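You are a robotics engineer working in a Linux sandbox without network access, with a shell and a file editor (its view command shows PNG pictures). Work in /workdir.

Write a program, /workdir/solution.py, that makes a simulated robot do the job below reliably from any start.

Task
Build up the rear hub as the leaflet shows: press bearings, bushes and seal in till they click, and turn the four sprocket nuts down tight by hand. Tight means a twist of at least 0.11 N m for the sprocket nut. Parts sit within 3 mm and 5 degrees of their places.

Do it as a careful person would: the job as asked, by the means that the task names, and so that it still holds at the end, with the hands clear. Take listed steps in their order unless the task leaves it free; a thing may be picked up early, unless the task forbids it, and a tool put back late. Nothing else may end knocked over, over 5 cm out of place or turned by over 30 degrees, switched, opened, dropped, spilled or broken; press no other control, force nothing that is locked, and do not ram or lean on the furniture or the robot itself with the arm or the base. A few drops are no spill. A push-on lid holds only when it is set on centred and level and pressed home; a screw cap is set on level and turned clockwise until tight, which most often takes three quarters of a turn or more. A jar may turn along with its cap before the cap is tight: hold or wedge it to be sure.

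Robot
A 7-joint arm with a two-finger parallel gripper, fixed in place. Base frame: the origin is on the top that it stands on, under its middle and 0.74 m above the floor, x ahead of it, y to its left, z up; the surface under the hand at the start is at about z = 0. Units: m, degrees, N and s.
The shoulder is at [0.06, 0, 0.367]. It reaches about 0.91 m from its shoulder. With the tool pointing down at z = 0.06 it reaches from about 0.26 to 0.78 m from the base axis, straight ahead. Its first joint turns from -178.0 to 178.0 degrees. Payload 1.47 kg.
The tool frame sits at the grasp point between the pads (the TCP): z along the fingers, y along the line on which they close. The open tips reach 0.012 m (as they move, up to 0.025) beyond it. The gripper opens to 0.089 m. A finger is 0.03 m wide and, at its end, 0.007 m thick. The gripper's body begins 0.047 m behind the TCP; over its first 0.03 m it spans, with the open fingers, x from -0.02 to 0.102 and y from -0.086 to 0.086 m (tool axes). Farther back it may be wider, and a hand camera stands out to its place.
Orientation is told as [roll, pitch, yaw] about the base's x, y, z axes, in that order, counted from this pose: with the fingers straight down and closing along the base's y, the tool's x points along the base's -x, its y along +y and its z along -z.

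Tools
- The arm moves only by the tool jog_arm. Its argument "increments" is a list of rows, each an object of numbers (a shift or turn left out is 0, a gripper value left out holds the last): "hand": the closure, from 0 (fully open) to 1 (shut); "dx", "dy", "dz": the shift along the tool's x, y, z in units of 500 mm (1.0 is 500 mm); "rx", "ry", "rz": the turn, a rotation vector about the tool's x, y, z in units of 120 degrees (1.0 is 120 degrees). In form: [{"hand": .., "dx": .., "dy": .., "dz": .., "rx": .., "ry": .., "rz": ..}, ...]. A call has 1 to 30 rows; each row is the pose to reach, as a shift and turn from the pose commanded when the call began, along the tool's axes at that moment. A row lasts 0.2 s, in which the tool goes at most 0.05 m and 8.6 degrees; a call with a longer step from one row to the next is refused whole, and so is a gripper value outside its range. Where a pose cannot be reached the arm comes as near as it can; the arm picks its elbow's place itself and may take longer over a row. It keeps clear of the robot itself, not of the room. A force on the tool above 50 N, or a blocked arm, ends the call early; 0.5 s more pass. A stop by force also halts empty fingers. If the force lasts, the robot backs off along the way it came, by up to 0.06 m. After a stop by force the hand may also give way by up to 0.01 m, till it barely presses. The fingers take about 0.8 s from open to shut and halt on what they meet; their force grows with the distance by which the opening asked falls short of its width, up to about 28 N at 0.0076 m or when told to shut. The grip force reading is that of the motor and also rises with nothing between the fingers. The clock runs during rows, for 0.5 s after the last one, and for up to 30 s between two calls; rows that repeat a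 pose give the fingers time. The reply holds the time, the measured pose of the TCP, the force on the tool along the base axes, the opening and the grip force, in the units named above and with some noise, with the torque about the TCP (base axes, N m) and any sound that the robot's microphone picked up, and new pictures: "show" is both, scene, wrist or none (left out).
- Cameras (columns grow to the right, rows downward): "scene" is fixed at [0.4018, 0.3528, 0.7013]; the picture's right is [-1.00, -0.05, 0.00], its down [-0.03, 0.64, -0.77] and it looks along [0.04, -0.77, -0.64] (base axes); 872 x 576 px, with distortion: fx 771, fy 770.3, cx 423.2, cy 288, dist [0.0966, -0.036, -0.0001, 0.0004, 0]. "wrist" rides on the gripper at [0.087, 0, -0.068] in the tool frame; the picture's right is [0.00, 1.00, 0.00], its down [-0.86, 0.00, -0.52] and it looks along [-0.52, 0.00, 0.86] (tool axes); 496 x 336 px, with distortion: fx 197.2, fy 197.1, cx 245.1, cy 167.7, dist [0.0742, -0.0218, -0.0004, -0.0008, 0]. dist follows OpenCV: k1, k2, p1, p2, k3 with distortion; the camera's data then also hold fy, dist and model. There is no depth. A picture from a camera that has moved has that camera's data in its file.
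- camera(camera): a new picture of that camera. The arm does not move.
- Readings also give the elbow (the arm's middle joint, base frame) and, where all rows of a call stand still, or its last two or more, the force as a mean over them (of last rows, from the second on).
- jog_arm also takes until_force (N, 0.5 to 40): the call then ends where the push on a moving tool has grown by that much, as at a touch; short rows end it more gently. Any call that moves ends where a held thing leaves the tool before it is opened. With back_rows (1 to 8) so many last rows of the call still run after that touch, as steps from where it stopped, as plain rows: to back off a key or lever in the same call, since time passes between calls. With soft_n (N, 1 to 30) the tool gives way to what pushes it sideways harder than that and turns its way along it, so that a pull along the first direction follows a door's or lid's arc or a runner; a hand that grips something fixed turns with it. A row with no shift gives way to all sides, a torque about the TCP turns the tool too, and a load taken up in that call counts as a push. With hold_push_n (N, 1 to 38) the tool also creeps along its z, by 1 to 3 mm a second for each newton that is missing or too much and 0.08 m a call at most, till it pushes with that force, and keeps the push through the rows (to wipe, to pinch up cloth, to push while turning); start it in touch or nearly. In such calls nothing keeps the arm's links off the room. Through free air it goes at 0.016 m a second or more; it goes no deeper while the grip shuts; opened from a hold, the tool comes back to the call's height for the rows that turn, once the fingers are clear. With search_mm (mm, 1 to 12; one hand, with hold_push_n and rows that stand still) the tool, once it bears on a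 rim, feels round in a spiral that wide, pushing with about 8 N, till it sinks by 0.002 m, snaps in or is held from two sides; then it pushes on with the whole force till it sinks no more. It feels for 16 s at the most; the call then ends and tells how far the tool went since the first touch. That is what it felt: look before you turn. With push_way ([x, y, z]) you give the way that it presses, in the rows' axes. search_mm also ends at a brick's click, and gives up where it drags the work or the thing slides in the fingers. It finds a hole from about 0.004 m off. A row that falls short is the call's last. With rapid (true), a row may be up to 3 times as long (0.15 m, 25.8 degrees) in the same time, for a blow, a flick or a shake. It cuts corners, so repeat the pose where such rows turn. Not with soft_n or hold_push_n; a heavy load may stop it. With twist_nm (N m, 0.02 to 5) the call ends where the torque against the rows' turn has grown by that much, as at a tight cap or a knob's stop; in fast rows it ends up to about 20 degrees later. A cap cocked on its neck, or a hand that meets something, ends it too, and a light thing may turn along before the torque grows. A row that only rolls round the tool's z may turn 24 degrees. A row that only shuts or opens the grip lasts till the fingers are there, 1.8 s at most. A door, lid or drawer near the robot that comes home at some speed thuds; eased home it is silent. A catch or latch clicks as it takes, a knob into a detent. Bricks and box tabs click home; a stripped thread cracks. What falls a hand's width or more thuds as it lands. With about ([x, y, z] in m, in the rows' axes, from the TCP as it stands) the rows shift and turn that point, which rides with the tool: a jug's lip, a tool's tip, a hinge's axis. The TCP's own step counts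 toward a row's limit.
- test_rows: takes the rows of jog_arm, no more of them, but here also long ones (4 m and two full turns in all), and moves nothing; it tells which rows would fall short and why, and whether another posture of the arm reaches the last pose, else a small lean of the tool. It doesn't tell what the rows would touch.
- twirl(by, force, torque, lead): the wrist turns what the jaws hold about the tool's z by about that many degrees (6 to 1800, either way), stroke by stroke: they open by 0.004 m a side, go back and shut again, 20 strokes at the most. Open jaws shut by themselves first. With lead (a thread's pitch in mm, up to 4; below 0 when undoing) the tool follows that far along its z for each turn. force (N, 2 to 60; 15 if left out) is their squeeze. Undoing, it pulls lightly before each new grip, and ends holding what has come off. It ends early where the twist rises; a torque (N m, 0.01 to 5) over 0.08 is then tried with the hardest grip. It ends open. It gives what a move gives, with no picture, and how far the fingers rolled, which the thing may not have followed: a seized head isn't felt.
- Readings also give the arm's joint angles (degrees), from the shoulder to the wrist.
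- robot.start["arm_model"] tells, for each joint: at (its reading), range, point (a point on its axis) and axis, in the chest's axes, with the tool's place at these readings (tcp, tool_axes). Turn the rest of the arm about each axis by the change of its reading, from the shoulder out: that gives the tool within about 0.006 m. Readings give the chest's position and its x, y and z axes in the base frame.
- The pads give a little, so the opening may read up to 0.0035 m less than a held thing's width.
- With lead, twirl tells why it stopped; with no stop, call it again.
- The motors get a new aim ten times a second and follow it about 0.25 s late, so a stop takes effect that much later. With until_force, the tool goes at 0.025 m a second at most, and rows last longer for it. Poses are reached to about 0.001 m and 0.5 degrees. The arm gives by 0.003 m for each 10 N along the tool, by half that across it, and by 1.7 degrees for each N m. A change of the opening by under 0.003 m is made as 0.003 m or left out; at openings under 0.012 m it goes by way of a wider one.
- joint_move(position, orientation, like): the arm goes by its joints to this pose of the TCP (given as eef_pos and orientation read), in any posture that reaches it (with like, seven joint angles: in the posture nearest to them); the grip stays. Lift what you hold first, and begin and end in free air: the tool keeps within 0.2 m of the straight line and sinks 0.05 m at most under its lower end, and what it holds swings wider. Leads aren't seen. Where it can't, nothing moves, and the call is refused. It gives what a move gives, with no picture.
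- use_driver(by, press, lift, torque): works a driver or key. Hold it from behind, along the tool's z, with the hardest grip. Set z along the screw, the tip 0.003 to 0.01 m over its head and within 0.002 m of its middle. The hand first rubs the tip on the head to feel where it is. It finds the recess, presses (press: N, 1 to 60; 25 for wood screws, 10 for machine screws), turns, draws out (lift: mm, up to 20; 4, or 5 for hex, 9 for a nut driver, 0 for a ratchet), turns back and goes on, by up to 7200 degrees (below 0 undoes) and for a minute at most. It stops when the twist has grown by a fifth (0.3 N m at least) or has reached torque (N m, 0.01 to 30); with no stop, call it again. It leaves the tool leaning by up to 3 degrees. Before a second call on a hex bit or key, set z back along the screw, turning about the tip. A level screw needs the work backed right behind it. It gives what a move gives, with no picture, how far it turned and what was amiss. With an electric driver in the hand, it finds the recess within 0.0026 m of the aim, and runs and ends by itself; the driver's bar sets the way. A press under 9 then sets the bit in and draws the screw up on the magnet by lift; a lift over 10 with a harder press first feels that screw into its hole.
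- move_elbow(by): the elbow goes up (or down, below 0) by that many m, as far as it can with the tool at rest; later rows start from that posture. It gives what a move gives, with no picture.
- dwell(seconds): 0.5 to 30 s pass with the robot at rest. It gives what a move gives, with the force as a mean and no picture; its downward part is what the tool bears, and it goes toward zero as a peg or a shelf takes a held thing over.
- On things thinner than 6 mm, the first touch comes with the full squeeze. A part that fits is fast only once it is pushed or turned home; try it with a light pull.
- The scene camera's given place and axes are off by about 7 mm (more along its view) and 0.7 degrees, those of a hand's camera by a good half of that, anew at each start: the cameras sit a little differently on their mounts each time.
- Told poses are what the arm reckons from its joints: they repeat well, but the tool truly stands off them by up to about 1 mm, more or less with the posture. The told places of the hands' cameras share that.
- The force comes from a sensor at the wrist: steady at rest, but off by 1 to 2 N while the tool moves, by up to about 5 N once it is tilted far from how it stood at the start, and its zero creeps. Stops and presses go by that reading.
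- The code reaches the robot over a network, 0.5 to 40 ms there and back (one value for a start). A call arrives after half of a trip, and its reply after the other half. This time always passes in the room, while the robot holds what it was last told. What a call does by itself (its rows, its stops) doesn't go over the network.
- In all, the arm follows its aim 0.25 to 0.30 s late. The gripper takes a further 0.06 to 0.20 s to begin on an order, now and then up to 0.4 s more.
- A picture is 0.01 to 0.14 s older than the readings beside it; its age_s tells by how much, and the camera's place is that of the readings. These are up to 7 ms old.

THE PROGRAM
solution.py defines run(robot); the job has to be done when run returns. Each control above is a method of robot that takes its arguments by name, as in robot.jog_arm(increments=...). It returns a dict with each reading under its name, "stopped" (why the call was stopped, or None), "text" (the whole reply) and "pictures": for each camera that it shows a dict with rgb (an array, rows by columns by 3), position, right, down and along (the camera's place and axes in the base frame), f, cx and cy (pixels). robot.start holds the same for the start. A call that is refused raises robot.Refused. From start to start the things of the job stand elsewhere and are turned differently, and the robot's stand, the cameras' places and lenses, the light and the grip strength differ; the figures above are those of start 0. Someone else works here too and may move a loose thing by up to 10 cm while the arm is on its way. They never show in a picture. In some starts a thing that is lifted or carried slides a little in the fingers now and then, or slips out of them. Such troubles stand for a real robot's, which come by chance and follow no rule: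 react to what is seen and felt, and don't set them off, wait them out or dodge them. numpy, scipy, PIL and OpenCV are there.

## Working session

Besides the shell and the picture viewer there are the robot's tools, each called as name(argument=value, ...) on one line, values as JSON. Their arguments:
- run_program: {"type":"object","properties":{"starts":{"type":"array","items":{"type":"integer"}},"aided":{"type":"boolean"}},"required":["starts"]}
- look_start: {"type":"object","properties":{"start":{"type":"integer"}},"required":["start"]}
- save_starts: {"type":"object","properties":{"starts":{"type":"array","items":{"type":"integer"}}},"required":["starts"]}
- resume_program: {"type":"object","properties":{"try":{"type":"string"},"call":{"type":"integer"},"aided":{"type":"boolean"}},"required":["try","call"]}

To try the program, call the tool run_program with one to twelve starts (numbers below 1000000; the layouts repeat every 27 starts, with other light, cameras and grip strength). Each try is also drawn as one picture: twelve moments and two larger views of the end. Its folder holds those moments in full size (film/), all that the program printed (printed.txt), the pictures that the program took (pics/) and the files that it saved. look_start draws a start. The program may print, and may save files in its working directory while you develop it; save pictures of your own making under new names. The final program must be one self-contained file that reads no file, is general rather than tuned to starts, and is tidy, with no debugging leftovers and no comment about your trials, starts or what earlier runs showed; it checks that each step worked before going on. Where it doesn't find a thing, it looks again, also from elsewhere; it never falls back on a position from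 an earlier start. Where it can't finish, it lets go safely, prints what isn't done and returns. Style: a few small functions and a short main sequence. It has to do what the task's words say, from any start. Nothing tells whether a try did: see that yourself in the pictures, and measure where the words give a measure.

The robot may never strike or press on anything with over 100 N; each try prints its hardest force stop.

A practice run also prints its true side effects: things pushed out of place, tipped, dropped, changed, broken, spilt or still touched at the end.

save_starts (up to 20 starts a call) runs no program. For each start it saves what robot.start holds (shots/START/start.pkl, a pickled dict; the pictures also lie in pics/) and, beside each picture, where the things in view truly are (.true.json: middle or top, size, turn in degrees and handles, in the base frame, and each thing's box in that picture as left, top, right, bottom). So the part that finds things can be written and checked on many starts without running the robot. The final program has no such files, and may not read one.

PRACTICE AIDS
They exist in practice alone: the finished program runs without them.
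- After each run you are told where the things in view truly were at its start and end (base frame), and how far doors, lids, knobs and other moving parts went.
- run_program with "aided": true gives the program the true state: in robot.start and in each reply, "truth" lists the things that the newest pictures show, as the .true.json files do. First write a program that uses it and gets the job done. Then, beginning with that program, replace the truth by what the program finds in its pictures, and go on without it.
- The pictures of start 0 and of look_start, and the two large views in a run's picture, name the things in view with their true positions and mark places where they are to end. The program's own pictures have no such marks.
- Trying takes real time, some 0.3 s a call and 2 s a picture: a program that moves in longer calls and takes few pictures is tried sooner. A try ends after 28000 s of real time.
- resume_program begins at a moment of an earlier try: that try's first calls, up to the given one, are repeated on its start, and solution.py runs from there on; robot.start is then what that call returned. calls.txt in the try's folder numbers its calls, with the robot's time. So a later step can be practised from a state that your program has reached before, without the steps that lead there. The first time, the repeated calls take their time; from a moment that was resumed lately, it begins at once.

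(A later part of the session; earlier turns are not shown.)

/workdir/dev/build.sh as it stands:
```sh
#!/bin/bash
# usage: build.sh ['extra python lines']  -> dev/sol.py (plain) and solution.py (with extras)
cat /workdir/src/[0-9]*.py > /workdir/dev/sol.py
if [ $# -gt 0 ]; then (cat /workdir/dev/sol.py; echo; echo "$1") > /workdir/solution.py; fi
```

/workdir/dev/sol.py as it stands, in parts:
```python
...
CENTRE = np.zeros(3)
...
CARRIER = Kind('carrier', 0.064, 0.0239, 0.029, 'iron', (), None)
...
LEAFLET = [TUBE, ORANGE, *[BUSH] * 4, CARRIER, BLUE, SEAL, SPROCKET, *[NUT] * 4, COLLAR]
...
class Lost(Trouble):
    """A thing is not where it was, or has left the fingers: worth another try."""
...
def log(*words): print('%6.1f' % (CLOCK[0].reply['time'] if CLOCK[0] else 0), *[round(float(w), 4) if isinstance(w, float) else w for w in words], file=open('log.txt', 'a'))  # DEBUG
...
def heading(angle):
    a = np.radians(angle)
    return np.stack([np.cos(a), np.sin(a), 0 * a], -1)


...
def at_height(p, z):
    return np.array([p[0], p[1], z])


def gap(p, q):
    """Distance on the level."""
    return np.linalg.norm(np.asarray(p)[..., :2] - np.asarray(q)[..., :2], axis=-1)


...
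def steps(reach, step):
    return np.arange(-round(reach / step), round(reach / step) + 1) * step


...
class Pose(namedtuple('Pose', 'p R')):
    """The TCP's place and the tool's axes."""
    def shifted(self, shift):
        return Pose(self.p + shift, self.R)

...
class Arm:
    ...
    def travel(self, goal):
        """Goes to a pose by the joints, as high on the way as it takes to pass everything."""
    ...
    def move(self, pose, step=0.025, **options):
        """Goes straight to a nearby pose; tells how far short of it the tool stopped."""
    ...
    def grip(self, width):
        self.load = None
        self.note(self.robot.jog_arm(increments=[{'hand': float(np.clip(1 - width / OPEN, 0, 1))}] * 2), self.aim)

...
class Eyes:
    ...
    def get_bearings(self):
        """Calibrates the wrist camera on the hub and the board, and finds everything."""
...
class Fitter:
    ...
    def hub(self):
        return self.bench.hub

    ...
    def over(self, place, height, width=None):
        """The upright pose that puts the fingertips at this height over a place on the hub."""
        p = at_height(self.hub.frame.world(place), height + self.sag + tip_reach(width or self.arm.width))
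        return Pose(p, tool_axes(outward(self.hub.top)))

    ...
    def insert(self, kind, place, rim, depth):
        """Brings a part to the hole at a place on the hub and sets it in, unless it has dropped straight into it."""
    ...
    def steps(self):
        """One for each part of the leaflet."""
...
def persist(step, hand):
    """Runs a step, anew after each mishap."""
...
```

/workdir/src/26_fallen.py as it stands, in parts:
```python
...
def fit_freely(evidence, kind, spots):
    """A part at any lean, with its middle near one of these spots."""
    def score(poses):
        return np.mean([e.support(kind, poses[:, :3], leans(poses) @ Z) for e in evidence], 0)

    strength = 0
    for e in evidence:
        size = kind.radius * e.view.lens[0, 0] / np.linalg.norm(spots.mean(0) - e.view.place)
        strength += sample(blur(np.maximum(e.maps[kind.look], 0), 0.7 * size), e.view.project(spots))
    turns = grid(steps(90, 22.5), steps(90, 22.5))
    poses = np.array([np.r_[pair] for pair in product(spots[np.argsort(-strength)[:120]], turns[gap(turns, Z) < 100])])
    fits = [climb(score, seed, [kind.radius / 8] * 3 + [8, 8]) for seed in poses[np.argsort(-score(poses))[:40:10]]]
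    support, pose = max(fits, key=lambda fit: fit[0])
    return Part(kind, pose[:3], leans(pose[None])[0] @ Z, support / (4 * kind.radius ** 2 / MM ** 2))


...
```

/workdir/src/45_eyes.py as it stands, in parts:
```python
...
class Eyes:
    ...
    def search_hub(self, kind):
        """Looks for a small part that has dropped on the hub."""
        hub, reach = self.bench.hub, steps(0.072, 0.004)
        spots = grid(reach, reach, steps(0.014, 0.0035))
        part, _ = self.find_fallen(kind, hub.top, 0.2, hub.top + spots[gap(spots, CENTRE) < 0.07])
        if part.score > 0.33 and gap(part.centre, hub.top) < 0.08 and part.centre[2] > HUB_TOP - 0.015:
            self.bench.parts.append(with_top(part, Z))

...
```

```bash
cd /workdir/dev; sed -i 's/steps(0.014, 0.0035))/steps(0.02, 0.004))/' ../src/45_eyes.py; ./build.sh; export OMP_NUM_THREADS=1; timeout 560 python t_free.py 80 76 59 61 68 | cut -c1-150
```

```text
80 sprocket nut [0.6228 0.0097 0.1214] tilt 89 to -15 score 0.73 [true et nut off [ 0.8 -0.3 -0.6] tilt 90 yaw -104.0] 1.6s accepted
80 sprocket nut [0.6413 0.0586 0.1188] tilt 4 to -76 score 0.81 [true et nut off [ 0.3 -0.4 -0.2] tilt 180 yaw -34.0] 1.9s accepted
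80 axle collar [0.5972 0.129  0.1257] tilt 88 to -103 score 0.36 [true collar off [ 57.2 197.   93.7] tilt 90 yaw -25.0] 3.3s NOT
80 sprocket nut [0.6062 0.076  0.1194] tilt 2 to -127 score 0.84 [true et nut off [ 1.2 -1.   0.4] tilt 180 yaw 124.0] 1.6s accepted
76 sprocket nut [ 0.4167 -0.1602  0.1342] tilt 41 to -70 score 0.22 [true et nut off [-12.3  73.8  98.2] tilt 180 yaw -164.0] 2.1s NOT
76 sprocket nut [ 0.4344 -0.2734  0.1194] tilt 4 to 180 score 0.85 [true et nut off [0.4 0.6 0.4] tilt 0 yaw -3.0] 1.6s accepted
76 axle collar [ 0.4548 -0.1446  0.1107] tilt 36 to -64 score 0.35 [true collar off [22.8 90.4  4.7] tilt 58 yaw -160.0] 2.8s NOT
76 sprocket nut [ 0.4707 -0.2579  0.1186] tilt 4 to 120 score 0.87 [true et nut off [-0.3  0.1 -0.4] tilt 0 yaw 130.0] 1.5s accepted
59 spacer tube [0.4976 0.0792 0.0733] tilt 25 to -8 score -0.64 [true r tube off [136.6  88.2  44.3] tilt 90 yaw -158.0] 1.5s NOT
59 orange bearing [0.5905 0.0686 0.0976] tilt 4 to -82 score 0.49 [true earing off [ 1.5 -0.4 -1.4] tilt 0 yaw 15.0] 1.5s accepted
59 drive bush [0.5501 0.0978 0.0981] tilt 61 to -26 score 0.12 [true e bush off [ 4.1 -4.2  9.1] tilt 89 yaw 75.0] 1.6s NOT
59 drive bush [0.5617 0.0819 0.1042] tilt 92 to 163 score 0.71 [true e bush off [ 0.7 -0.1 -0.8] tilt 89 yaw -109.0] 1.3s accepted
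59 drive bush [0.5476 0.1444 0.0898] tilt 95 to -141 score 1.15 [true e bush off [-0.4  0.4  2.8] tilt 90 yaw -52.0] 1.2s accepted
61 spacer tube [ 0.45   -0.3171  0.089 ] tilt 91 to 48 score 0.50 [true r tube off [  1.   -2.1 -10. ] tilt 59 yaw 169.0] 1.2s accepted
61 orange bearing [ 0.4071 -0.3114  0.0986] tilt 10 to 143 score 0.47 [true earing off [ 1.1 -1.4 -0.4] tilt 0 yaw -31.0] 1.4s accepted
61 drive bush [ 0.3751 -0.3546  0.1024] tilt 2 to 90 score 1.16 [true e bush off [ 1.1 -1.6 -0.6] tilt 0 yaw 24.0] 1.2s accepted
61 drive bush [ 0.4132 -0.3742  0.1025] tilt 2 to 180 score 1.09 [true e bush off [ 1.2 -1.2 -0.5] tilt 0 yaw -43.0] 1.2s accepted
61 drive bush [ 0.405  -0.3252  0.1168] tilt 60 to -82 score 0.14 [true e bush off [-1.  -0.2  1.8] tilt 0 yaw -29.0] 1.3s NOT
68 blue bearing [0.5463 0.012  0.1182] tilt 16 to -51 score 0.48 [true earing off [-0.7 -0.  -1.8] tilt 16 yaw 13.0] 1.3s accepted
68 dust seal [0.5066 0.0764 0.1171] tilt 20 to 129 score 0.64 [true t seal off [-0.4 -0.6 -0.9] tilt 20 yaw 11.0] 1.4s accepted
```

```bash
cd /workdir/dev; sed -i 's/\[:40:10\]\]\]/[:80:10]]]/' ../src/26_fallen.py; grep -n ':80:10' ../src/26_fallen.py; cat > tr8.py <<'EOF'
QUICK=True
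def TRIAL(f):
    arm,eyes,hand,bench=f.arm,f.eyes,f.hand,f.bench
    eyes.get_bearings()
    seed=int(np.asarray(arm.robot.start['pictures']['scene']['rgb']).sum()); rng=np.random.default_rng(seed)
    SCEN={(.546,.102):'A',(.412,-.351):'A',(.565,-.098):'B',(.525,-.147):'B',(.407,-.208):'B',(.527,.051):'C',(.515,-.261):'C',(.444,-.301):'E',(.483,.087):'E',(.292,.4):'E',(.593,.036):'D',(.429,-.233):'D'}
    scenario=SCEN[min(SCEN,key=lambda k:gap(k,bench.hub.frame.origin))]; log('scenario',scenario)
    S=f.steps(); armed=[False]
    fetch,fetch_piece=hand.fetch,hand.fetch_piece
    def drop():
        armed[0]=False; log('TEST DROP',arm.pose.p); arm.grip(arm.width+0.012); arm.move(arm.pose.shifted(0.02*Z)); raise Lost('test drop')
    def fetch2(part):
        fetch(part)
        if armed[0]:
            above=f.over(CENTRE,f.top+0.04); arm.travel(above.shifted(np.r_[heading(rng.uniform(0,360))[:2]*rng.uniform(0.02,0.05),rng.uniform(0,0.01)])); drop()
    def fetch_piece2(piece,grasps):
        home=piece.frame.origin; grip=fetch_piece(piece,grasps)
        if armed[0]:
            share=rng.uniform(0.35,1.0); log('share',share); p=hand.grasp.pose.p
            arm.travel(Pose(at_height(p+share*(bench.hub.frame.origin-home),p[2]+(0.1 if piece.kind is CARRIER else 0.125)),arm.aim.R)); drop()
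        return grip
    hand.fetch,hand.fetch_piece=fetch2,fetch_piece2
    plan={'A':[(0,1),(1,1),(2,1),(3,1)],'B':[(6,1)],'C':[(6,0),(7,1),(8,1)],'E':[(6,0),(9,1)],'D':[(6,0),(7,0),(8,0),(9,0),(10,1),(11,1),(14,1)]}[scenario]
    try:
        for i,a in plan:
            kind=LEAFLET[i]; bench.to_fit.remove(kind); bench.to_fit.insert(0,kind); armed[0]=bool(a); log('==',i,kind.name,'call',arm.robot.n)
            persist(S[i],hand); del bench.to_fit[0]
        print('test done',scenario,f.faults)
    except Trouble as e: print('test stopped',scenario,e)
    arm.move(arm.pose.shifted(0.05*Z))
EOF
./build.sh "$(cat tr8.py)"; python -c "import sys; sys.path.insert(0,'/workdir'); import solution"
```

```text
37:    fits = [climb(score, seed, [kind.radius / 8] * 3 + [8, 8]) for seed in poses[np.argsort(-score(poses))[:80:10]]]
```

run_program(starts=[57,59,61,64,68,69,70,74,75,76,79,80], aided=true)

```text
start 57: the program ran to its end; ended at 163 s after 95 calls; force stops 0; side effects: none; picture: runs/032_start57/film.png
truly, at the start (base frame, m): rear hub middle [0.565, -0.098, 0.056], turned 179.0 degrees; dark spacer tube middle [0.555, 0.054, 0.043], turned 172.0 degrees; sprocket carrier middle [0.344, -0.119, 0.043], turned 179.0 degrees; short axle collar middle [0.676, 0.138, 0.014], turned 175.0 degrees; gold chain sprocket middle [0.78, -0.102, 0.035], turned 179.0 degrees; orange wheel bearing middle [0.442, 0.004, 0.024], turned 179.0 degrees; rubber drive bush middle [0.523, 0.111, 0.028], turned -165.0 degrees; rubber drive bush middle [0.466, 0.132, 0.012], turned -2.0 degrees; rubber drive bush middle [0.353, 0.074, 0.028], turned 179.0 degrees; rubber drive bush middle [0.249, 0.074, 0.028], turned 48.0 degrees; blue carrier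 bearing middle [0.367, 0.006, 0.025], turned 179.0 degrees; brown dust seal middle [0.289, 0.007, 0.022], turned 179.0 degrees; sprocket nut middle [0.812, 0.098, 0.024], turned -15.0 degrees; sprocket nut middle [0.76, 0.114, 0.009], turned 1.0 degrees; sprocket nut middle [0.722, 0.041, 0.024], turned 29.0 degrees; sprocket nut middle [0.621, 0.046, 0.024], turned -84.0 degrees
truly, at the end (base frame, m): rear hub middle [0.565, -0.098, 0.056], turned 179.0 degrees; dark spacer tube middle [0.555, 0.054, 0.043], turned 172.0 degrees; sprocket carrier middle [0.564, -0.098, 0.102], turned 179.0 degrees; short axle collar middle [0.676, 0.138, 0.014], turned 175.0 degrees; gold chain sprocket middle [0.78, -0.102, 0.035], turned 179.0 degrees; orange wheel bearing middle [0.442, 0.004, 0.024], turned 179.0 degrees; rubber drive bush middle [0.523, 0.111, 0.028], turned -165.0 degrees; rubber drive bush middle [0.466, 0.132, 0.012], turned -2.0 degrees; rubber drive bush middle [0.353, 0.074, 0.028], turned 179.0 degrees; rubber drive bush middle [0.249, 0.074, 0.028], turned 48.0 degrees; blue carrier bearing middle [0.367, 0.006, 0.025], turned 179.0 degrees; brown dust seal middle [0.289, 0.007, 0.022], turned 179.0 degrees; sprocket nut middle [0.812, 0.098, 0.024], turned -15.0 degrees; sprocket nut middle [0.76, 0.114, 0.009], turned 1.0 degrees; sprocket nut middle [0.722, 0.041, 0.024], turned 29.0 degrees; sprocket nut middle [0.621, 0.046, 0.024], turned -84.0 degrees
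Trying again: test drop
test done B []

start 59: the program ran to its end; ended at 463 s after 283 calls; force stops 0; side effects: none; picture: runs/032_start59/film.png
truly, at the start (base frame, m): rear hub middle [0.546, 0.102, 0.056], turned -2.0 degrees; dark spacer tube middle [0.479, -0.044, 0.043], turned 175.0 degrees; sprocket carrier middle [0.767, 0.121, 0.043], turned -2.0 degrees; short axle collar middle [0.59, -0.044, 0.03], turned 126.0 degrees; gold chain sprocket middle [0.331, 0.108, 0.035], turned -2.0 degrees; orange wheel bearing middle [0.668, -0.002, 0.024], turned -2.0 degrees; rubber drive bush middle [0.636, -0.069, 0.028], turned -2.0 degrees; rubber drive bush middle [0.712, -0.096, 0.028], turned 147.0 degrees; rubber drive bush middle [0.756, -0.072, 0.028], turned -2.0 degrees; rubber drive bush middle [0.884, -0.106, 0.012], turned -90.0 degrees; blue carrier bearing middle [0.743, -0.004, 0.025], turned -2.0 degrees; brown dust seal middle [0.872, 0.04, 0.017], turned -95.0 degrees; sprocket nut middle [0.289, -0.092, 0.024], turned -170.0 degrees; sprocket nut middle [0.338, -0.042, 0.024], turned 12.0 degrees; sprocket nut middle [0.364, -0.089, 0.024], turned -113.0 degrees; sprocket nut middle [0.494, -0.104, 0.024], turned -140.0 degrees
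truly, at the end (base frame, m): rear hub middle [0.546, 0.102, 0.056], turned -2.0 degrees; dark spacer tube middle [0.548, 0.152, 0.098], turned -175.0 degrees; sprocket carrier middle [0.767, 0.121, 0.043], turned -2.0 degrees; short axle collar middle [0.59, -0.044, 0.03], turned 126.0 degrees; gold chain sprocket middle [0.331, 0.108, 0.035], turned -2.0 degrees; orange wheel bearing middle [0.668, -0.002, 0.024], turned -2.0 degrees; rubber drive bush middle [0.636, -0.069, 0.028], turned -2.0 degrees; rubber drive bush middle [0.712, -0.096, 0.028], turned 147.0 degrees; rubber drive bush middle [0.756, -0.072, 0.028], turned -2.0 degrees; rubber drive bush middle [0.884, -0.106, 0.012], turned -90.0 degrees; blue carrier bearing middle [0.743, -0.004, 0.025], turned -2.0 degrees; brown dust seal middle [0.872, 0.04, 0.017], turned -95.0 degrees; sprocket nut middle [0.289, -0.092, 0.024], turned -170.0 degrees; sprocket nut middle [0.338, -0.042, 0.024], turned 12.0 degrees; sprocket nut middle [0.364, -0.089, 0.024], turned -113.0 degrees; sprocket nut middle [0.494, -0.104, 0.024], turned -140.0 degrees
Trying again: test drop
Trying again: the spacer tube is not where it was
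Trying again: the spacer tube is not where it was
Trying again: the fingers cannot get at the part
Trying again: the fingers cannot get at the part
Trying again: the spacer tube is not where it was
Trying again: the fingers cannot get at the part
Trying again: the fingers cannot get at the part
test stopped A too many mishaps

start 61: the program ran to its end; ended at 628 s after 439 calls; force stops 0; side effects: none; picture: runs/032_start61/film.png
truly, at the start (base frame, m): rear hub middle [0.412, -0.351, 0.056], turned -53.0 degrees; dark spacer tube middle [0.083, -0.366, 0.043], turned 156.0 degrees; sprocket carrier middle [0.531, -0.487, 0.043], turned -45.0 degrees; short axle collar middle [0.126, -0.331, 0.03], turned 83.0 degrees; gold chain sprocket middle [0.206, -0.197, 0.035], turned -45.0 degrees; orange wheel bearing middle [0.375, -0.508, 0.024], turned -45.0 degrees; rubber drive bush middle [0.277, -0.53, 0.028], turned -4.0 degrees; rubber drive bush middle [0.341, -0.607, 0.028], turned -66.0 degrees; rubber drive bush middle [0.391, -0.62, 0.028], turned -45.0 degrees; rubber drive bush middle [0.411, -0.698, 0.028], turned 127.0 degrees; blue carrier bearing middle [0.429, -0.561, 0.025], turned -45.0 degrees; brown dust seal middle [0.484, -0.617, 0.022], turned -45.0 degrees; sprocket nut middle [0.049, -0.269, 0.024], turned -45.0 degrees; sprocket nut middle [0.089, -0.31, 0.024], turned -45.0 degrees; sprocket nut middle [0.1, -0.408, 0.006], turned -82.0 degrees; sprocket nut middle [0.19, -0.467, 0.024], turned 68.0 degrees
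truly, at the end (base frame, m): rear hub middle [0.412, -0.351, 0.056], turned -53.0 degrees; dark spacer tube middle [0.412, -0.35, 0.055], turned -116.0 degrees; sprocket carrier middle [0.531, -0.487, 0.043], turned -45.0 degrees; short axle collar middle [0.126, -0.331, 0.03], turned 83.0 degrees; gold chain sprocket middle [0.206, -0.197, 0.035], turned -45.0 degrees; orange wheel bearing middle [0.368, -0.329, 0.099], turned -26.0 degrees; rubber drive bush middle [0.277, -0.53, 0.028], turned -4.0 degrees; rubber drive bush middle [0.341, -0.607, 0.028], turned -66.0 degrees; rubber drive bush middle [0.391, -0.62, 0.028], turned -45.0 degrees; rubber drive bush middle [0.411, -0.698, 0.028], turned 127.0 degrees; blue carrier bearing middle [0.429, -0.561, 0.025], turned -45.0 degrees; brown dust seal middle [0.484, -0.617, 0.022], turned -45.0 degrees; sprocket nut middle [0.049, -0.269, 0.024], turned -45.0 degrees; sprocket nut middle [0.089, -0.31, 0.024], turned -45.0 degrees; sprocket nut middle [0.1, -0.408, 0.006], turned -82.0 degrees; sprocket nut middle [0.19, -0.467, 0.024], turned 68.0 degrees
Trying again: test drop
Trying again: the fingers missed the orange bearing
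Trying again: test drop
Trying again: no orange bearing is in sight
Trying again: no orange bearing is in sight
Trying again: no orange bearing is in sight
Trying again: no orange bearing is in sight
Trying again: no orange bearing is in sight
Trying again: no orange bearing is in sight
test stopped A too many mishaps

start 64: the program ran to its end; ended at 141 s after 84 calls; force stops 0; side effects: none; picture: runs/032_start64/film.png
truly, at the start (base frame, m): rear hub middle [0.407, -0.208, 0.056], turned 63.0 degrees; dark spacer tube middle [0.359, -0.359, 0.043], turned -122.0 degrees; sprocket carrier middle [0.564, -0.383, 0.043], turned -45.0 degrees; short axle collar middle [0.429, -0.518, 0.03], turned 54.0 degrees; gold chain sprocket middle [0.238, -0.094, 0.035], turned -45.0 degrees; orange wheel bearing middle [0.408, -0.405, 0.024], turned -45.0 degrees; rubber drive bush middle [0.338, -0.395, 0.028], turned -125.0 degrees; rubber drive bush middle [0.36, -0.545, 0.012], turned -44.0 degrees; rubber drive bush middle [0.402, -0.551, 0.028], turned -136.0 degrees; rubber drive bush middle [0.534, -0.599, 0.01], turned -145.0 degrees; blue carrier bearing middle [0.461, -0.458, 0.025], turned -45.0 degrees; brown dust seal middle [0.516, -0.513, 0.022], turned -45.0 degrees; sprocket nut middle [0.076, -0.21, 0.024], turned -76.0 degrees; sprocket nut middle [0.14, -0.205, 0.024], turned 145.0 degrees; sprocket nut middle [0.191, -0.251, 0.024], turned -160.0 degrees; sprocket nut middle [0.202, -0.397, 0.006], turned 178.0 degrees
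truly, at the end (base frame, m): rear hub middle [0.407, -0.208, 0.056], turned 63.0 degrees; dark spacer tube middle [0.359, -0.359, 0.043], turned -122.0 degrees; sprocket carrier middle [0.407, -0.208, 0.102], turned -27.0 degrees; short axle collar middle [0.429, -0.518, 0.03], turned 54.0 degrees; gold chain sprocket middle [0.238, -0.094, 0.035], turned -45.0 degrees; orange wheel bearing middle [0.408, -0.405, 0.024], turned -45.0 degrees; rubber drive bush middle [0.338, -0.395, 0.028], turned -125.0 degrees; rubber drive bush middle [0.36, -0.545, 0.012], turned -44.0 degrees; rubber drive bush middle [0.402, -0.551, 0.028], turned -136.0 degrees; rubber drive bush middle [0.534, -0.599, 0.01], turned -145.0 degrees; blue carrier bearing middle [0.461, -0.458, 0.025], turned -45.0 degrees; brown dust seal middle [0.516, -0.513, 0.022], turned -45.0 degrees; sprocket nut middle [0.076, -0.21, 0.024], turned -76.0 degrees; sprocket nut middle [0.14, -0.205, 0.024], turned 145.0 degrees; sprocket nut middle [0.191, -0.251, 0.024], turned -160.0 degrees; sprocket nut middle [0.202, -0.397, 0.006], turned 178.0 degrees
Trying again: test drop
test done B []

start 68: the program ran to its end; ended at 526 s after 359 calls; force stops 0; side effects: none; picture: runs/032_start68/film.png
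truly, at the start (base frame, m): rear hub middle [0.527, 0.051, 0.056], turned 21.0 degrees; dark spacer tube middle [0.394, -0.145, 0.043], turned -34.0 degrees; sprocket carrier middle [0.77, 0.031, 0.043], turned 0.0 degrees; short axle collar middle [0.59, -0.222, 0.014], turned 0.0 degrees; gold chain sprocket middle [0.335, 0.006, 0.035], turned 0.0 degrees; orange wheel bearing middle [0.686, -0.109, 0.024], turned 60.0 degrees; rubber drive bush middle [0.566, -0.142, 0.028], turned 21.0 degrees; rubber drive bush middle [0.676, -0.217, 0.01], turned -126.0 degrees; rubber drive bush middle [0.765, -0.162, 0.028], turned 0.0 degrees; rubber drive bush middle [0.856, -0.156, 0.028], turned -105.0 degrees; blue carrier bearing middle [0.75, -0.094, 0.025], turned 0.0 degrees; brown dust seal middle [0.828, -0.094, 0.022], turned 0.0 degrees; sprocket nut middle [0.275, -0.156, 0.024], turned 0.0 degrees; sprocket nut middle [0.332, -0.156, 0.024], turned 0.0 degrees; sprocket nut middle [0.376, -0.197, 0.024], turned 100.0 degrees; sprocket nut middle [0.507, -0.182, 0.024], turned 144.0 degrees
truly, at the end (base frame, m): rear hub middle [0.527, 0.051, 0.056], turned 21.0 degrees; dark spacer tube middle [0.394, -0.145, 0.043], turned -34.0 degrees; sprocket carrier middle [0.527, 0.051, 0.102], turned 21.0 degrees; short axle collar middle [0.59, -0.222, 0.014], turned 0.0 degrees; gold chain sprocket middle [0.335, 0.006, 0.035], turned 0.0 degrees; orange wheel bearing middle [0.686, -0.109, 0.024], turned 60.0 degrees; rubber drive bush middle [0.566, -0.142, 0.028], turned 21.0 degrees; rubber drive bush middle [0.676, -0.217, 0.01], turned -126.0 degrees; rubber drive bush middle [0.765, -0.162, 0.028], turned 0.0 degrees; rubber drive bush middle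 [0.856, -0.156, 0.028], turned -105.0 degrees; blue carrier bearing middle [0.518, 0.03, 0.124], turned 5.0 degrees; brown dust seal middle [0.828, -0.094, 0.022], turned 0.0 degrees; sprocket nut middle [0.275, -0.156, 0.024], turned 0.0 degrees; sprocket nut middle [0.332, -0.156, 0.024], turned 0.0 degrees; sprocket nut middle [0.376, -0.197, 0.024], turned 100.0 degrees; sprocket nut middle [0.507, -0.182, 0.024], turned 144.0 degrees
Trying again: the fingers missed the blue bearing
Trying again: test drop
Trying again: no blue bearing is in sight
Trying again: no blue bearing is in sight
Trying again: no blue bearing is in sight
Trying again: no blue bearing is in sight
Trying again: no blue bearing is in sight
Trying again: no blue bearing is in sight
test stopped C too many mishaps

start 69: the program ran to its end; ended at 219 s after 123 calls; force stops 0; side effects: none; picture: runs/032_start69/film.png
truly, at the start (base frame, m): rear hub middle [0.444, -0.301, 0.056], turned -51.0 degrees; dark spacer tube middle [0.345, -0.563, 0.025], turned -40.0 degrees; sprocket carrier middle [0.574, -0.44, 0.043], turned -45.0 degrees; short axle collar middle [0.107, -0.32, 0.012], turned -48.0 degrees; gold chain sprocket middle [0.251, -0.148, 0.035], turned -45.0 degrees; orange wheel bearing middle [0.385, -0.425, 0.024], turned -156.0 degrees; rubber drive bush middle [0.324, -0.478, 0.028], turned -16.0 degrees; rubber drive bush middle [0.391, -0.529, 0.028], turned -45.0 degrees; rubber drive bush middle [0.416, -0.577, 0.028], turned -138.0 degrees; rubber drive bush middle [0.513, -0.674, 0.01], turned 150.0 degrees; blue carrier bearing middle [0.451, -0.508, 0.025], turned 105.0 degrees; brown dust seal middle [0.589, -0.606, 0.004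], turned -107.0 degrees; sprocket nut middle [0.094, -0.218, 0.024], turned -45.0 degrees; sprocket nut middle [0.134, -0.259, 0.024], turned -45.0 degrees; sprocket nut middle [0.174, -0.3, 0.024], turned -45.0 degrees; sprocket nut middle [0.186, -0.341, 0.024], turned 42.0 degrees
truly, at the end (base frame, m): rear hub middle [0.445, -0.301, 0.056], turned -51.0 degrees; dark spacer tube middle [0.345, -0.563, 0.025], turned -40.0 degrees; sprocket carrier middle [0.446, -0.301, 0.102], turned -51.0 degrees; short axle collar middle [0.107, -0.32, 0.012], turned -48.0 degrees; gold chain sprocket middle [0.447, -0.302, 0.11], turned -51.0 degrees; orange wheel bearing middle [0.385, -0.425, 0.024], turned -156.0 degrees; rubber drive bush middle [0.324, -0.478, 0.028], turned -16.0 degrees; rubber drive bush middle [0.391, -0.529, 0.028], turned -45.0 degrees; rubber drive bush middle [0.416, -0.577, 0.028], turned -138.0 degrees; rubber drive bush middle [0.513, -0.674, 0.01], turned 150.0 degrees; blue carrier bearing middle [0.451, -0.508, 0.025], turned 105.0 degrees; brown dust seal middle [0.589, -0.606, 0.004], turned -107.0 degrees; sprocket nut middle [0.094, -0.218, 0.024], turned -45.0 degrees; sprocket nut middle [0.134, -0.259, 0.024], turned -45.0 degrees; sprocket nut middle [0.174, -0.3, 0.024], turned -45.0 degrees; sprocket nut middle [0.179, -0.345, 0.024], turned 31.0 degrees
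Trying again: test drop
test done E []

start 70: the program ran to its end; ended at 622 s after 402 calls; force stops 0; side effects: none; picture: runs/032_start70/film.png
truly, at the start (base frame, m): rear hub middle [0.515, -0.261, 0.056], turned -138.0 degrees; dark spacer tube middle [0.222, -0.301, 0.043], turned -92.0 degrees; sprocket carrier middle [0.63, -0.378, 0.043], turned -44.0 degrees; short axle collar middle [0.33, -0.328, 0.03], turned 143.0 degrees; gold chain sprocket middle [0.299, -0.095, 0.035], turned -44.0 degrees; orange wheel bearing middle [0.475, -0.402, 0.024], turned -44.0 degrees; rubber drive bush middle [0.406, -0.431, 0.028], turned -44.0 degrees; rubber drive bush middle [0.412, -0.493, 0.028], turned 38.0 degrees; rubber drive bush middle [0.493, -0.514, 0.028], turned -44.0 degrees; rubber drive bush middle [0.54, -0.628, 0.012], turned -163.0 degrees; blue carrier bearing middle [0.529, -0.454, 0.025], turned -44.0 degrees; brown dust seal middle [0.602, -0.497, 0.022], turned -148.0 degrees; sprocket nut middle [0.188, -0.153, 0.024], turned 47.0 degrees; sprocket nut middle [0.185, -0.256, 0.024], turned -138.0 degrees; sprocket nut middle [0.225, -0.239, 0.024], turned 128.0 degrees; sprocket nut middle [0.278, -0.348, 0.024], turned -158.0 degrees
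truly, at the end (base frame, m): rear hub middle [0.515, -0.261, 0.056], turned -138.0 degrees; dark spacer tube middle [0.222, -0.301, 0.043], turned -92.0 degrees; sprocket carrier middle [0.51, -0.265, 0.102], turned -49.0 degrees; short axle collar middle [0.331, -0.329, 0.03], turned 143.0 degrees; gold chain sprocket middle [0.299, -0.095, 0.035], turned -44.0 degrees; orange wheel bearing middle [0.475, -0.402, 0.024], turned -44.0 degrees; rubber drive bush middle [0.406, -0.431, 0.028], turned -44.0 degrees; rubber drive bush middle [0.412, -0.493, 0.028], turned 38.0 degrees; rubber drive bush middle [0.493, -0.514, 0.028], turned -44.0 degrees; rubber drive bush middle [0.54, -0.628, 0.012], turned -163.0 degrees; blue carrier bearing middle [0.344, -0.299, 0.036], turned -55.0 degrees; brown dust seal middle [0.602, -0.497, 0.022], turned -148.0 degrees; sprocket nut middle [0.188, -0.153, 0.024], turned 47.0 degrees; sprocket nut middle [0.185, -0.256, 0.024], turned -138.0 degrees; sprocket nut middle [0.225, -0.239, 0.024], turned 128.0 degrees; sprocket nut middle [0.278, -0.348, 0.024], turned -158.0 degrees
Trying again: test drop
Trying again: the fingers missed the blue bearing
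Trying again: the blue bearing does not go in
Trying again: the blue bearing is not where it was
Trying again: no blue bearing is in sight
Trying again: no blue bearing is in sight
Trying again: no blue bearing is in sight
Trying again: no blue bearing is in sight
test stopped C too many mishaps

start 74: the program ran to its end; ended at 357 s after 198 calls; force stops 0; side effects: none; picture: runs/032_start74/film.png
truly, at the start (base frame, m): rear hub middle [0.483, 0.087, 0.056], turned -86.0 degrees; dark spacer tube middle [0.567, -0.027, 0.043], turned -20.0 degrees; sprocket carrier middle [0.72, 0.081, 0.043], turned 0.0 degrees; short axle collar middle [0.668, -0.179, 0.014], turned 2.0 degrees; gold chain sprocket middle [0.285, 0.056, 0.035], turned 0.0 degrees; orange wheel bearing middle [0.625, -0.044, 0.024], turned 0.0 degrees; rubber drive bush middle [0.515, -0.139, 0.028], turned 75.0 degrees; rubber drive bush middle [0.568, -0.088, 0.028], turned 32.0 degrees; rubber drive bush middle [0.715, -0.112, 0.028], turned 0.0 degrees; rubber drive bush middle [0.759, -0.193, 0.01], turned 178.0 degrees; blue carrier bearing middle [0.7, -0.044, 0.025], turned 0.0 degrees; brown dust seal middle [0.796, -0.024, 0.022], turned -167.0 degrees; sprocket nut middle [0.225, -0.106, 0.024], turned 0.0 degrees; sprocket nut middle [0.339, -0.11, 0.024], turned -33.0 degrees; sprocket nut middle [0.365, -0.163, 0.009], turned -176.0 degrees; sprocket nut middle [0.377, -0.105, 0.024], turned 94.0 degrees
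truly, at the end (base frame, m): rear hub middle [0.483, 0.087, 0.056], turned -86.0 degrees; dark spacer tube middle [0.567, -0.027, 0.043], turned -20.0 degrees; sprocket carrier middle [0.486, 0.087, 0.102], turned 4.0 degrees; short axle collar middle [0.668, -0.179, 0.014], turned 2.0 degrees; gold chain sprocket middle [0.451, -0.045, 0.051], turned -4.0 degrees; orange wheel bearing middle [0.625, -0.044, 0.024], turned 0.0 degrees; rubber drive bush middle [0.515, -0.139, 0.028], turned 75.0 degrees; rubber drive bush middle [0.568, -0.088, 0.028], turned 32.0 degrees; rubber drive bush middle [0.715, -0.112, 0.028], turned 0.0 degrees; rubber drive bush middle [0.759, -0.193, 0.01], turned 178.0 degrees; blue carrier bearing middle [0.7, -0.044, 0.025], turned 0.0 degrees; brown dust seal middle [0.796, -0.024, 0.022], turned -167.0 degrees; sprocket nut middle [0.225, -0.106, 0.024], turned 0.0 degrees; sprocket nut middle [0.339, -0.11, 0.024], turned -34.0 degrees; sprocket nut middle [0.365, -0.163, 0.009], turned -176.0 degrees; sprocket nut middle [0.377, -0.105, 0.024], turned 94.0 degrees
Trying again: test drop
Trying again: the part slipped in the fingers
Trying again: the sprocket is not in sight
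Trying again: the sprocket is not in sight
Trying again: the sprocket is not in sight
Trying again: the sprocket is not in sight
Trying again: the sprocket is not in sight
Trying again: the sprocket is not in sight
test stopped E too many mishaps

start 75: the program ran to its end; ended at 174 s after 135 calls; force stops 0; side effects: none; picture: runs/032_start75/film.png
truly, at the start (base frame, m): rear hub middle [0.525, -0.147, 0.056], turned -95.0 degrees; dark spacer tube middle [0.423, 0.023, 0.043], turned -62.0 degrees; sprocket carrier middle [0.332, -0.127, 0.043], turned 179.0 degrees; short axle collar middle [0.704, 0.031, 0.03], turned 104.0 degrees; gold chain sprocket middle [0.768, -0.113, 0.035], turned 179.0 degrees; orange wheel bearing middle [0.47, -0.02, 0.024], turned -180.0 degrees; rubber drive bush middle [0.471, 0.048, 0.028], turned 37.0 degrees; rubber drive bush middle [0.406, 0.1, 0.028], turned 27.0 degrees; rubber drive bush middle [0.354, 0.076, 0.028], turned -145.0 degrees; rubber drive bush middle [0.251, 0.077, 0.028], turned -123.0 degrees; blue carrier bearing middle [0.356, -0.003, 0.025], turned 179.0 degrees; brown dust seal middle [0.243, -0.01, 0.022], turned -86.0 degrees; sprocket nut middle [0.832, 0.047, 0.024], turned 179.0 degrees; sprocket nut middle [0.778, 0.067, 0.024], turned -77.0 degrees; sprocket nut middle [0.693, 0.105, 0.009], turned -2.0 degrees; sprocket nut middle [0.631, 0.076, 0.024], turned -79.0 degrees
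truly, at the end (base frame, m): rear hub middle [0.525, -0.147, 0.056], turned -95.0 degrees; dark spacer tube middle [0.423, 0.023, 0.043], turned -62.0 degrees; sprocket carrier middle [0.524, -0.147, 0.102], turned -4.0 degrees; short axle collar middle [0.704, 0.031, 0.03], turned 104.0 degrees; gold chain sprocket middle [0.768, -0.113, 0.035], turned 179.0 degrees; orange wheel bearing middle [0.47, -0.02, 0.024], turned -180.0 degrees; rubber drive bush middle [0.471, 0.048, 0.028], turned 37.0 degrees; rubber drive bush middle [0.406, 0.1, 0.028], turned 27.0 degrees; rubber drive bush middle [0.355, 0.076, 0.028], turned -145.0 degrees; rubber drive bush middle [0.251, 0.077, 0.028], turned -123.0 degrees; blue carrier bearing middle [0.356, -0.003, 0.025], turned 179.0 degrees; brown dust seal middle [0.243, -0.01, 0.022], turned -86.0 degrees; sprocket nut middle [0.832, 0.047, 0.024], turned 179.0 degrees; sprocket nut middle [0.778, 0.067, 0.024], turned -77.0 degrees; sprocket nut middle [0.693, 0.105, 0.009], turned -2.0 degrees; sprocket nut middle [0.631, 0.076, 0.024], turned -79.0 degrees
Trying again: test drop
test done B []

start 76: the program ran to its end; ended at 282 s after 246 calls; force stops 4, the hardest at 50 N; side effects: none; picture: runs/032_start76/film.png
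truly, at the start (base frame, m): rear hub middle [0.429, -0.233, 0.056], turned -57.0 degrees; dark spacer tube middle [0.305, -0.374, 0.043], turned -46.0 degrees; sprocket carrier middle [0.612, -0.393, 0.043], turned -44.0 degrees; short axle collar middle [0.189, -0.301, 0.03], turned 162.0 degrees; gold chain sprocket middle [0.283, -0.107, 0.035], turned -44.0 degrees; orange wheel bearing middle [0.456, -0.417, 0.024], turned -44.0 degrees; rubber drive bush middle [0.394, -0.392, 0.028], turned 102.0 degrees; rubber drive bush middle [0.375, -0.51, 0.01], turned 38.0 degrees; rubber drive bush middle [0.374, -0.568, 0.012], turned -88.0 degrees; rubber drive bush middle [0.506, -0.569, 0.028], turned -168.0 degrees; blue carrier bearing middle [0.51, -0.469, 0.025], turned -44.0 degrees; brown dust seal middle [0.624, -0.559, 0.004], turned 176.0 degrees; sprocket nut middle [0.127, -0.181, 0.024], turned -44.0 degrees; sprocket nut middle [0.171, -0.233, 0.024], turned 108.0 degrees; sprocket nut middle [0.209, -0.261, 0.024], turned -44.0 degrees; sprocket nut middle [0.249, -0.301, 0.024], turned -44.0 degrees
truly, at the end (base frame, m): rear hub middle [0.429, -0.233, 0.056], turned -57.0 degrees; dark spacer tube middle [0.305, -0.374, 0.043], turned -46.0 degrees; sprocket carrier middle [0.332, -0.293, 0.066], turned -108.0 degrees; short axle collar middle [0.189, -0.301, 0.03], turned 162.0 degrees; gold chain sprocket middle [0.283, -0.107, 0.035], turned -44.0 degrees; orange wheel bearing middle [0.457, -0.417, 0.024], turned -44.0 degrees; rubber drive bush middle [0.394, -0.392, 0.028], turned 102.0 degrees; rubber drive bush middle [0.375, -0.51, 0.01], turned 38.0 degrees; rubber drive bush middle [0.374, -0.568, 0.012], turned -88.0 degrees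; rubber drive bush middle [0.506, -0.569, 0.028], turned -168.0 degrees; blue carrier bearing middle [0.299, -0.298, 0.067], turned -125.0 degrees; brown dust seal middle [0.624, -0.559, 0.004], turned 176.0 degrees; sprocket nut middle [0.127, -0.181, 0.024], turned -44.0 degrees; sprocket nut middle [0.171, -0.233, 0.024], turned 108.0 degrees; sprocket nut middle [0.209, -0.261, 0.024], turned -44.0 degrees; sprocket nut middle [0.249, -0.301, 0.024], turned -44.0 degrees
Trying again: the blue bearing went in askew
Trying again: the arm was stopped on its way
Trying again: the arm was stopped on its way
Trying again: the arm was stopped on its way
Trying again: the arm was stopped on its way
Trying again: the blue bearing is not where it was
Trying again: the fingers cannot get at the part
Trying again: the fingers cannot get at the part
test stopped D too many mishaps

start 79: the program ran to its end; ended at 551 s after 325 calls; force stops 0; side effects: none; picture: runs/032_start79/film.png
truly, at the start (base frame, m): rear hub middle [0.292, 0.4, 0.056], turned 47.0 degrees; dark spacer tube middle [0.477, 0.314, 0.043], turned -147.0 degrees; sprocket carrier middle [0.425, 0.577, 0.043], turned 47.0 degrees; short axle collar middle [0.437, 0.227, 0.012], turned 3.0 degrees; gold chain sprocket middle [0.144, 0.244, 0.035], turned 47.0 degrees; orange wheel bearing middle [0.45, 0.422, 0.024], turned 47.0 degrees; rubber drive bush middle [0.436, 0.364, 0.028], turned 95.0 degrees; rubber drive bush middle [0.524, 0.373, 0.028], turned -118.0 degrees; rubber drive bush middle [0.593, 0.393, 0.01], turned 52.0 degrees; rubber drive bush middle [0.67, 0.538, 0.01], turned -135.0 degrees; blue carrier bearing middle [0.502, 0.476, 0.025], turned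 47.0 degrees; brown dust seal middle [0.557, 0.559, 0.022], turned -135.0 degrees; sprocket nut middle [0.221, 0.089, 0.024], turned 47.0 degrees; sprocket nut middle [0.29, 0.135, 0.024], turned -9.0 degrees; sprocket nut middle [0.329, 0.166, 0.024], turned -164.0 degrees; sprocket nut middle [0.37, 0.206, 0.024], turned -56.0 degrees
truly, at the end (base frame, m): rear hub middle [0.292, 0.4, 0.056], turned 47.0 degrees; dark spacer tube middle [0.477, 0.314, 0.043], turned -147.0 degrees; sprocket carrier middle [0.293, 0.4, 0.102], turned 47.0 degrees; short axle collar middle [0.437, 0.227, 0.012], turned 3.0 degrees; gold chain sprocket middle [0.425, 0.473, 0.03], turned -29.0 degrees; orange wheel bearing middle [0.451, 0.422, 0.024], turned 47.0 degrees; rubber drive bush middle [0.436, 0.364, 0.028], turned 95.0 degrees; rubber drive bush middle [0.524, 0.373, 0.028], turned -118.0 degrees; rubber drive bush middle [0.593, 0.393, 0.01], turned 52.0 degrees; rubber drive bush middle [0.67, 0.538, 0.01], turned -135.0 degrees; blue carrier bearing middle [0.504, 0.476, 0.025], turned 44.0 degrees; brown dust seal middle [0.557, 0.559, 0.022], turned -135.0 degrees; sprocket nut middle [0.221, 0.089, 0.024], turned 47.0 degrees; sprocket nut middle [0.29, 0.135, 0.024], turned -9.0 degrees; sprocket nut middle [0.329, 0.166, 0.024], turned -164.0 degrees; sprocket nut middle [0.37, 0.206, 0.024], turned -56.0 degrees
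Trying again: test drop
Trying again: the sprocket is not where it was
Trying again: the part slipped in the fingers
Trying again: the part slipped in the fingers
Trying again: the part slipped in the fingers
Trying again: the part slipped in the fingers
Trying again: the part slipped in the fingers
Trying again: the part slipped in the fingers
test stopped E too many mishaps

start 80: the program ran to its end; ended at 731 s after 450 calls; force stops 0; side effects: hub nut is still touched; picture: runs/032_start80/film.png
truly, at the start (base frame, m): rear hub middle [0.593, 0.036, 0.056], turned -176.0 degrees; dark spacer tube middle [0.442, -0.147, 0.043], turned 107.0 degrees; sprocket carrier middle [0.762, 0.035, 0.043], turned 0.0 degrees; short axle collar middle [0.387, -0.163, 0.03], turned -81.0 degrees; gold chain sprocket middle [0.327, 0.011, 0.035], turned 0.0 degrees; orange wheel bearing middle [0.635, -0.087, 0.024], turned 148.0 degrees; rubber drive bush middle [0.623, -0.196, 0.028], turned -88.0 degrees; rubber drive bush middle [0.696, -0.157, 0.028], turned 0.0 degrees; rubber drive bush middle [0.756, -0.19, 0.028], turned -127.0 degrees; rubber drive bush middle [0.858, -0.186, 0.028], turned 22.0 degrees; blue carrier bearing middle [0.741, -0.09, 0.025], turned 0.0 degrees; brown dust seal middle [0.842, -0.09, 0.022], turned -51.0 degrees; sprocket nut middle [0.266, -0.151, 0.024], turned 0.0 degrees; sprocket nut middle [0.339, -0.227, 0.006], turned 146.0 degrees; sprocket nut middle [0.398, -0.209, 0.006], turned -119.0 degrees; sprocket nut middle [0.446, -0.213, 0.006], turned -147.0 degrees
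truly, at the end (base frame, m): rear hub middle [0.593, 0.036, 0.056], turned -176.0 degrees; dark spacer tube middle [0.442, -0.147, 0.043], turned 107.0 degrees; sprocket carrier middle [0.612, -0.011, 0.104], turned -48.0 degrees; short axle collar middle [0.387, -0.163, 0.03], turned -81.0 degrees; gold chain sprocket middle [0.612, -0.015, 0.112], turned -140.0 degrees; orange wheel bearing middle [0.635, -0.087, 0.024], turned 148.0 degrees; rubber drive bush middle [0.623, -0.196, 0.028], turned -88.0 degrees; rubber drive bush middle [0.696, -0.157, 0.028], turned 0.0 degrees; rubber drive bush middle [0.756, -0.189, 0.028], turned -127.0 degrees; rubber drive bush middle [0.858, -0.186, 0.028], turned 22.0 degrees; blue carrier bearing middle [0.612, -0.012, 0.106], turned -48.0 degrees; brown dust seal middle [0.613, -0.015, 0.116], turned -96.0 degrees; sprocket nut middle [0.482, -0.099, 0.024], turned 17.0 degrees; sprocket nut middle [0.339, -0.227, 0.006], turned 146.0 degrees; sprocket nut middle [0.452, -0.07, 0.024], turned -114.0 degrees; sprocket nut middle [0.62, 0.032, 0.194], turned -32.0 degrees
Trying again: the part slipped in the fingers
Trying again: the dust seal does not go in
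Trying again: test drop
Trying again: the sprocket nut does not go in
Trying again: the sprocket nut does not go in
Trying again: the sprocket nut does not go in
Trying again: the sprocket nut does not go in
Trying again: the hub is not where it was
Trying again: the sprocket nut does not go in
Trying again: the sprocket nut does not go in
test stopped D too many mishaps
```

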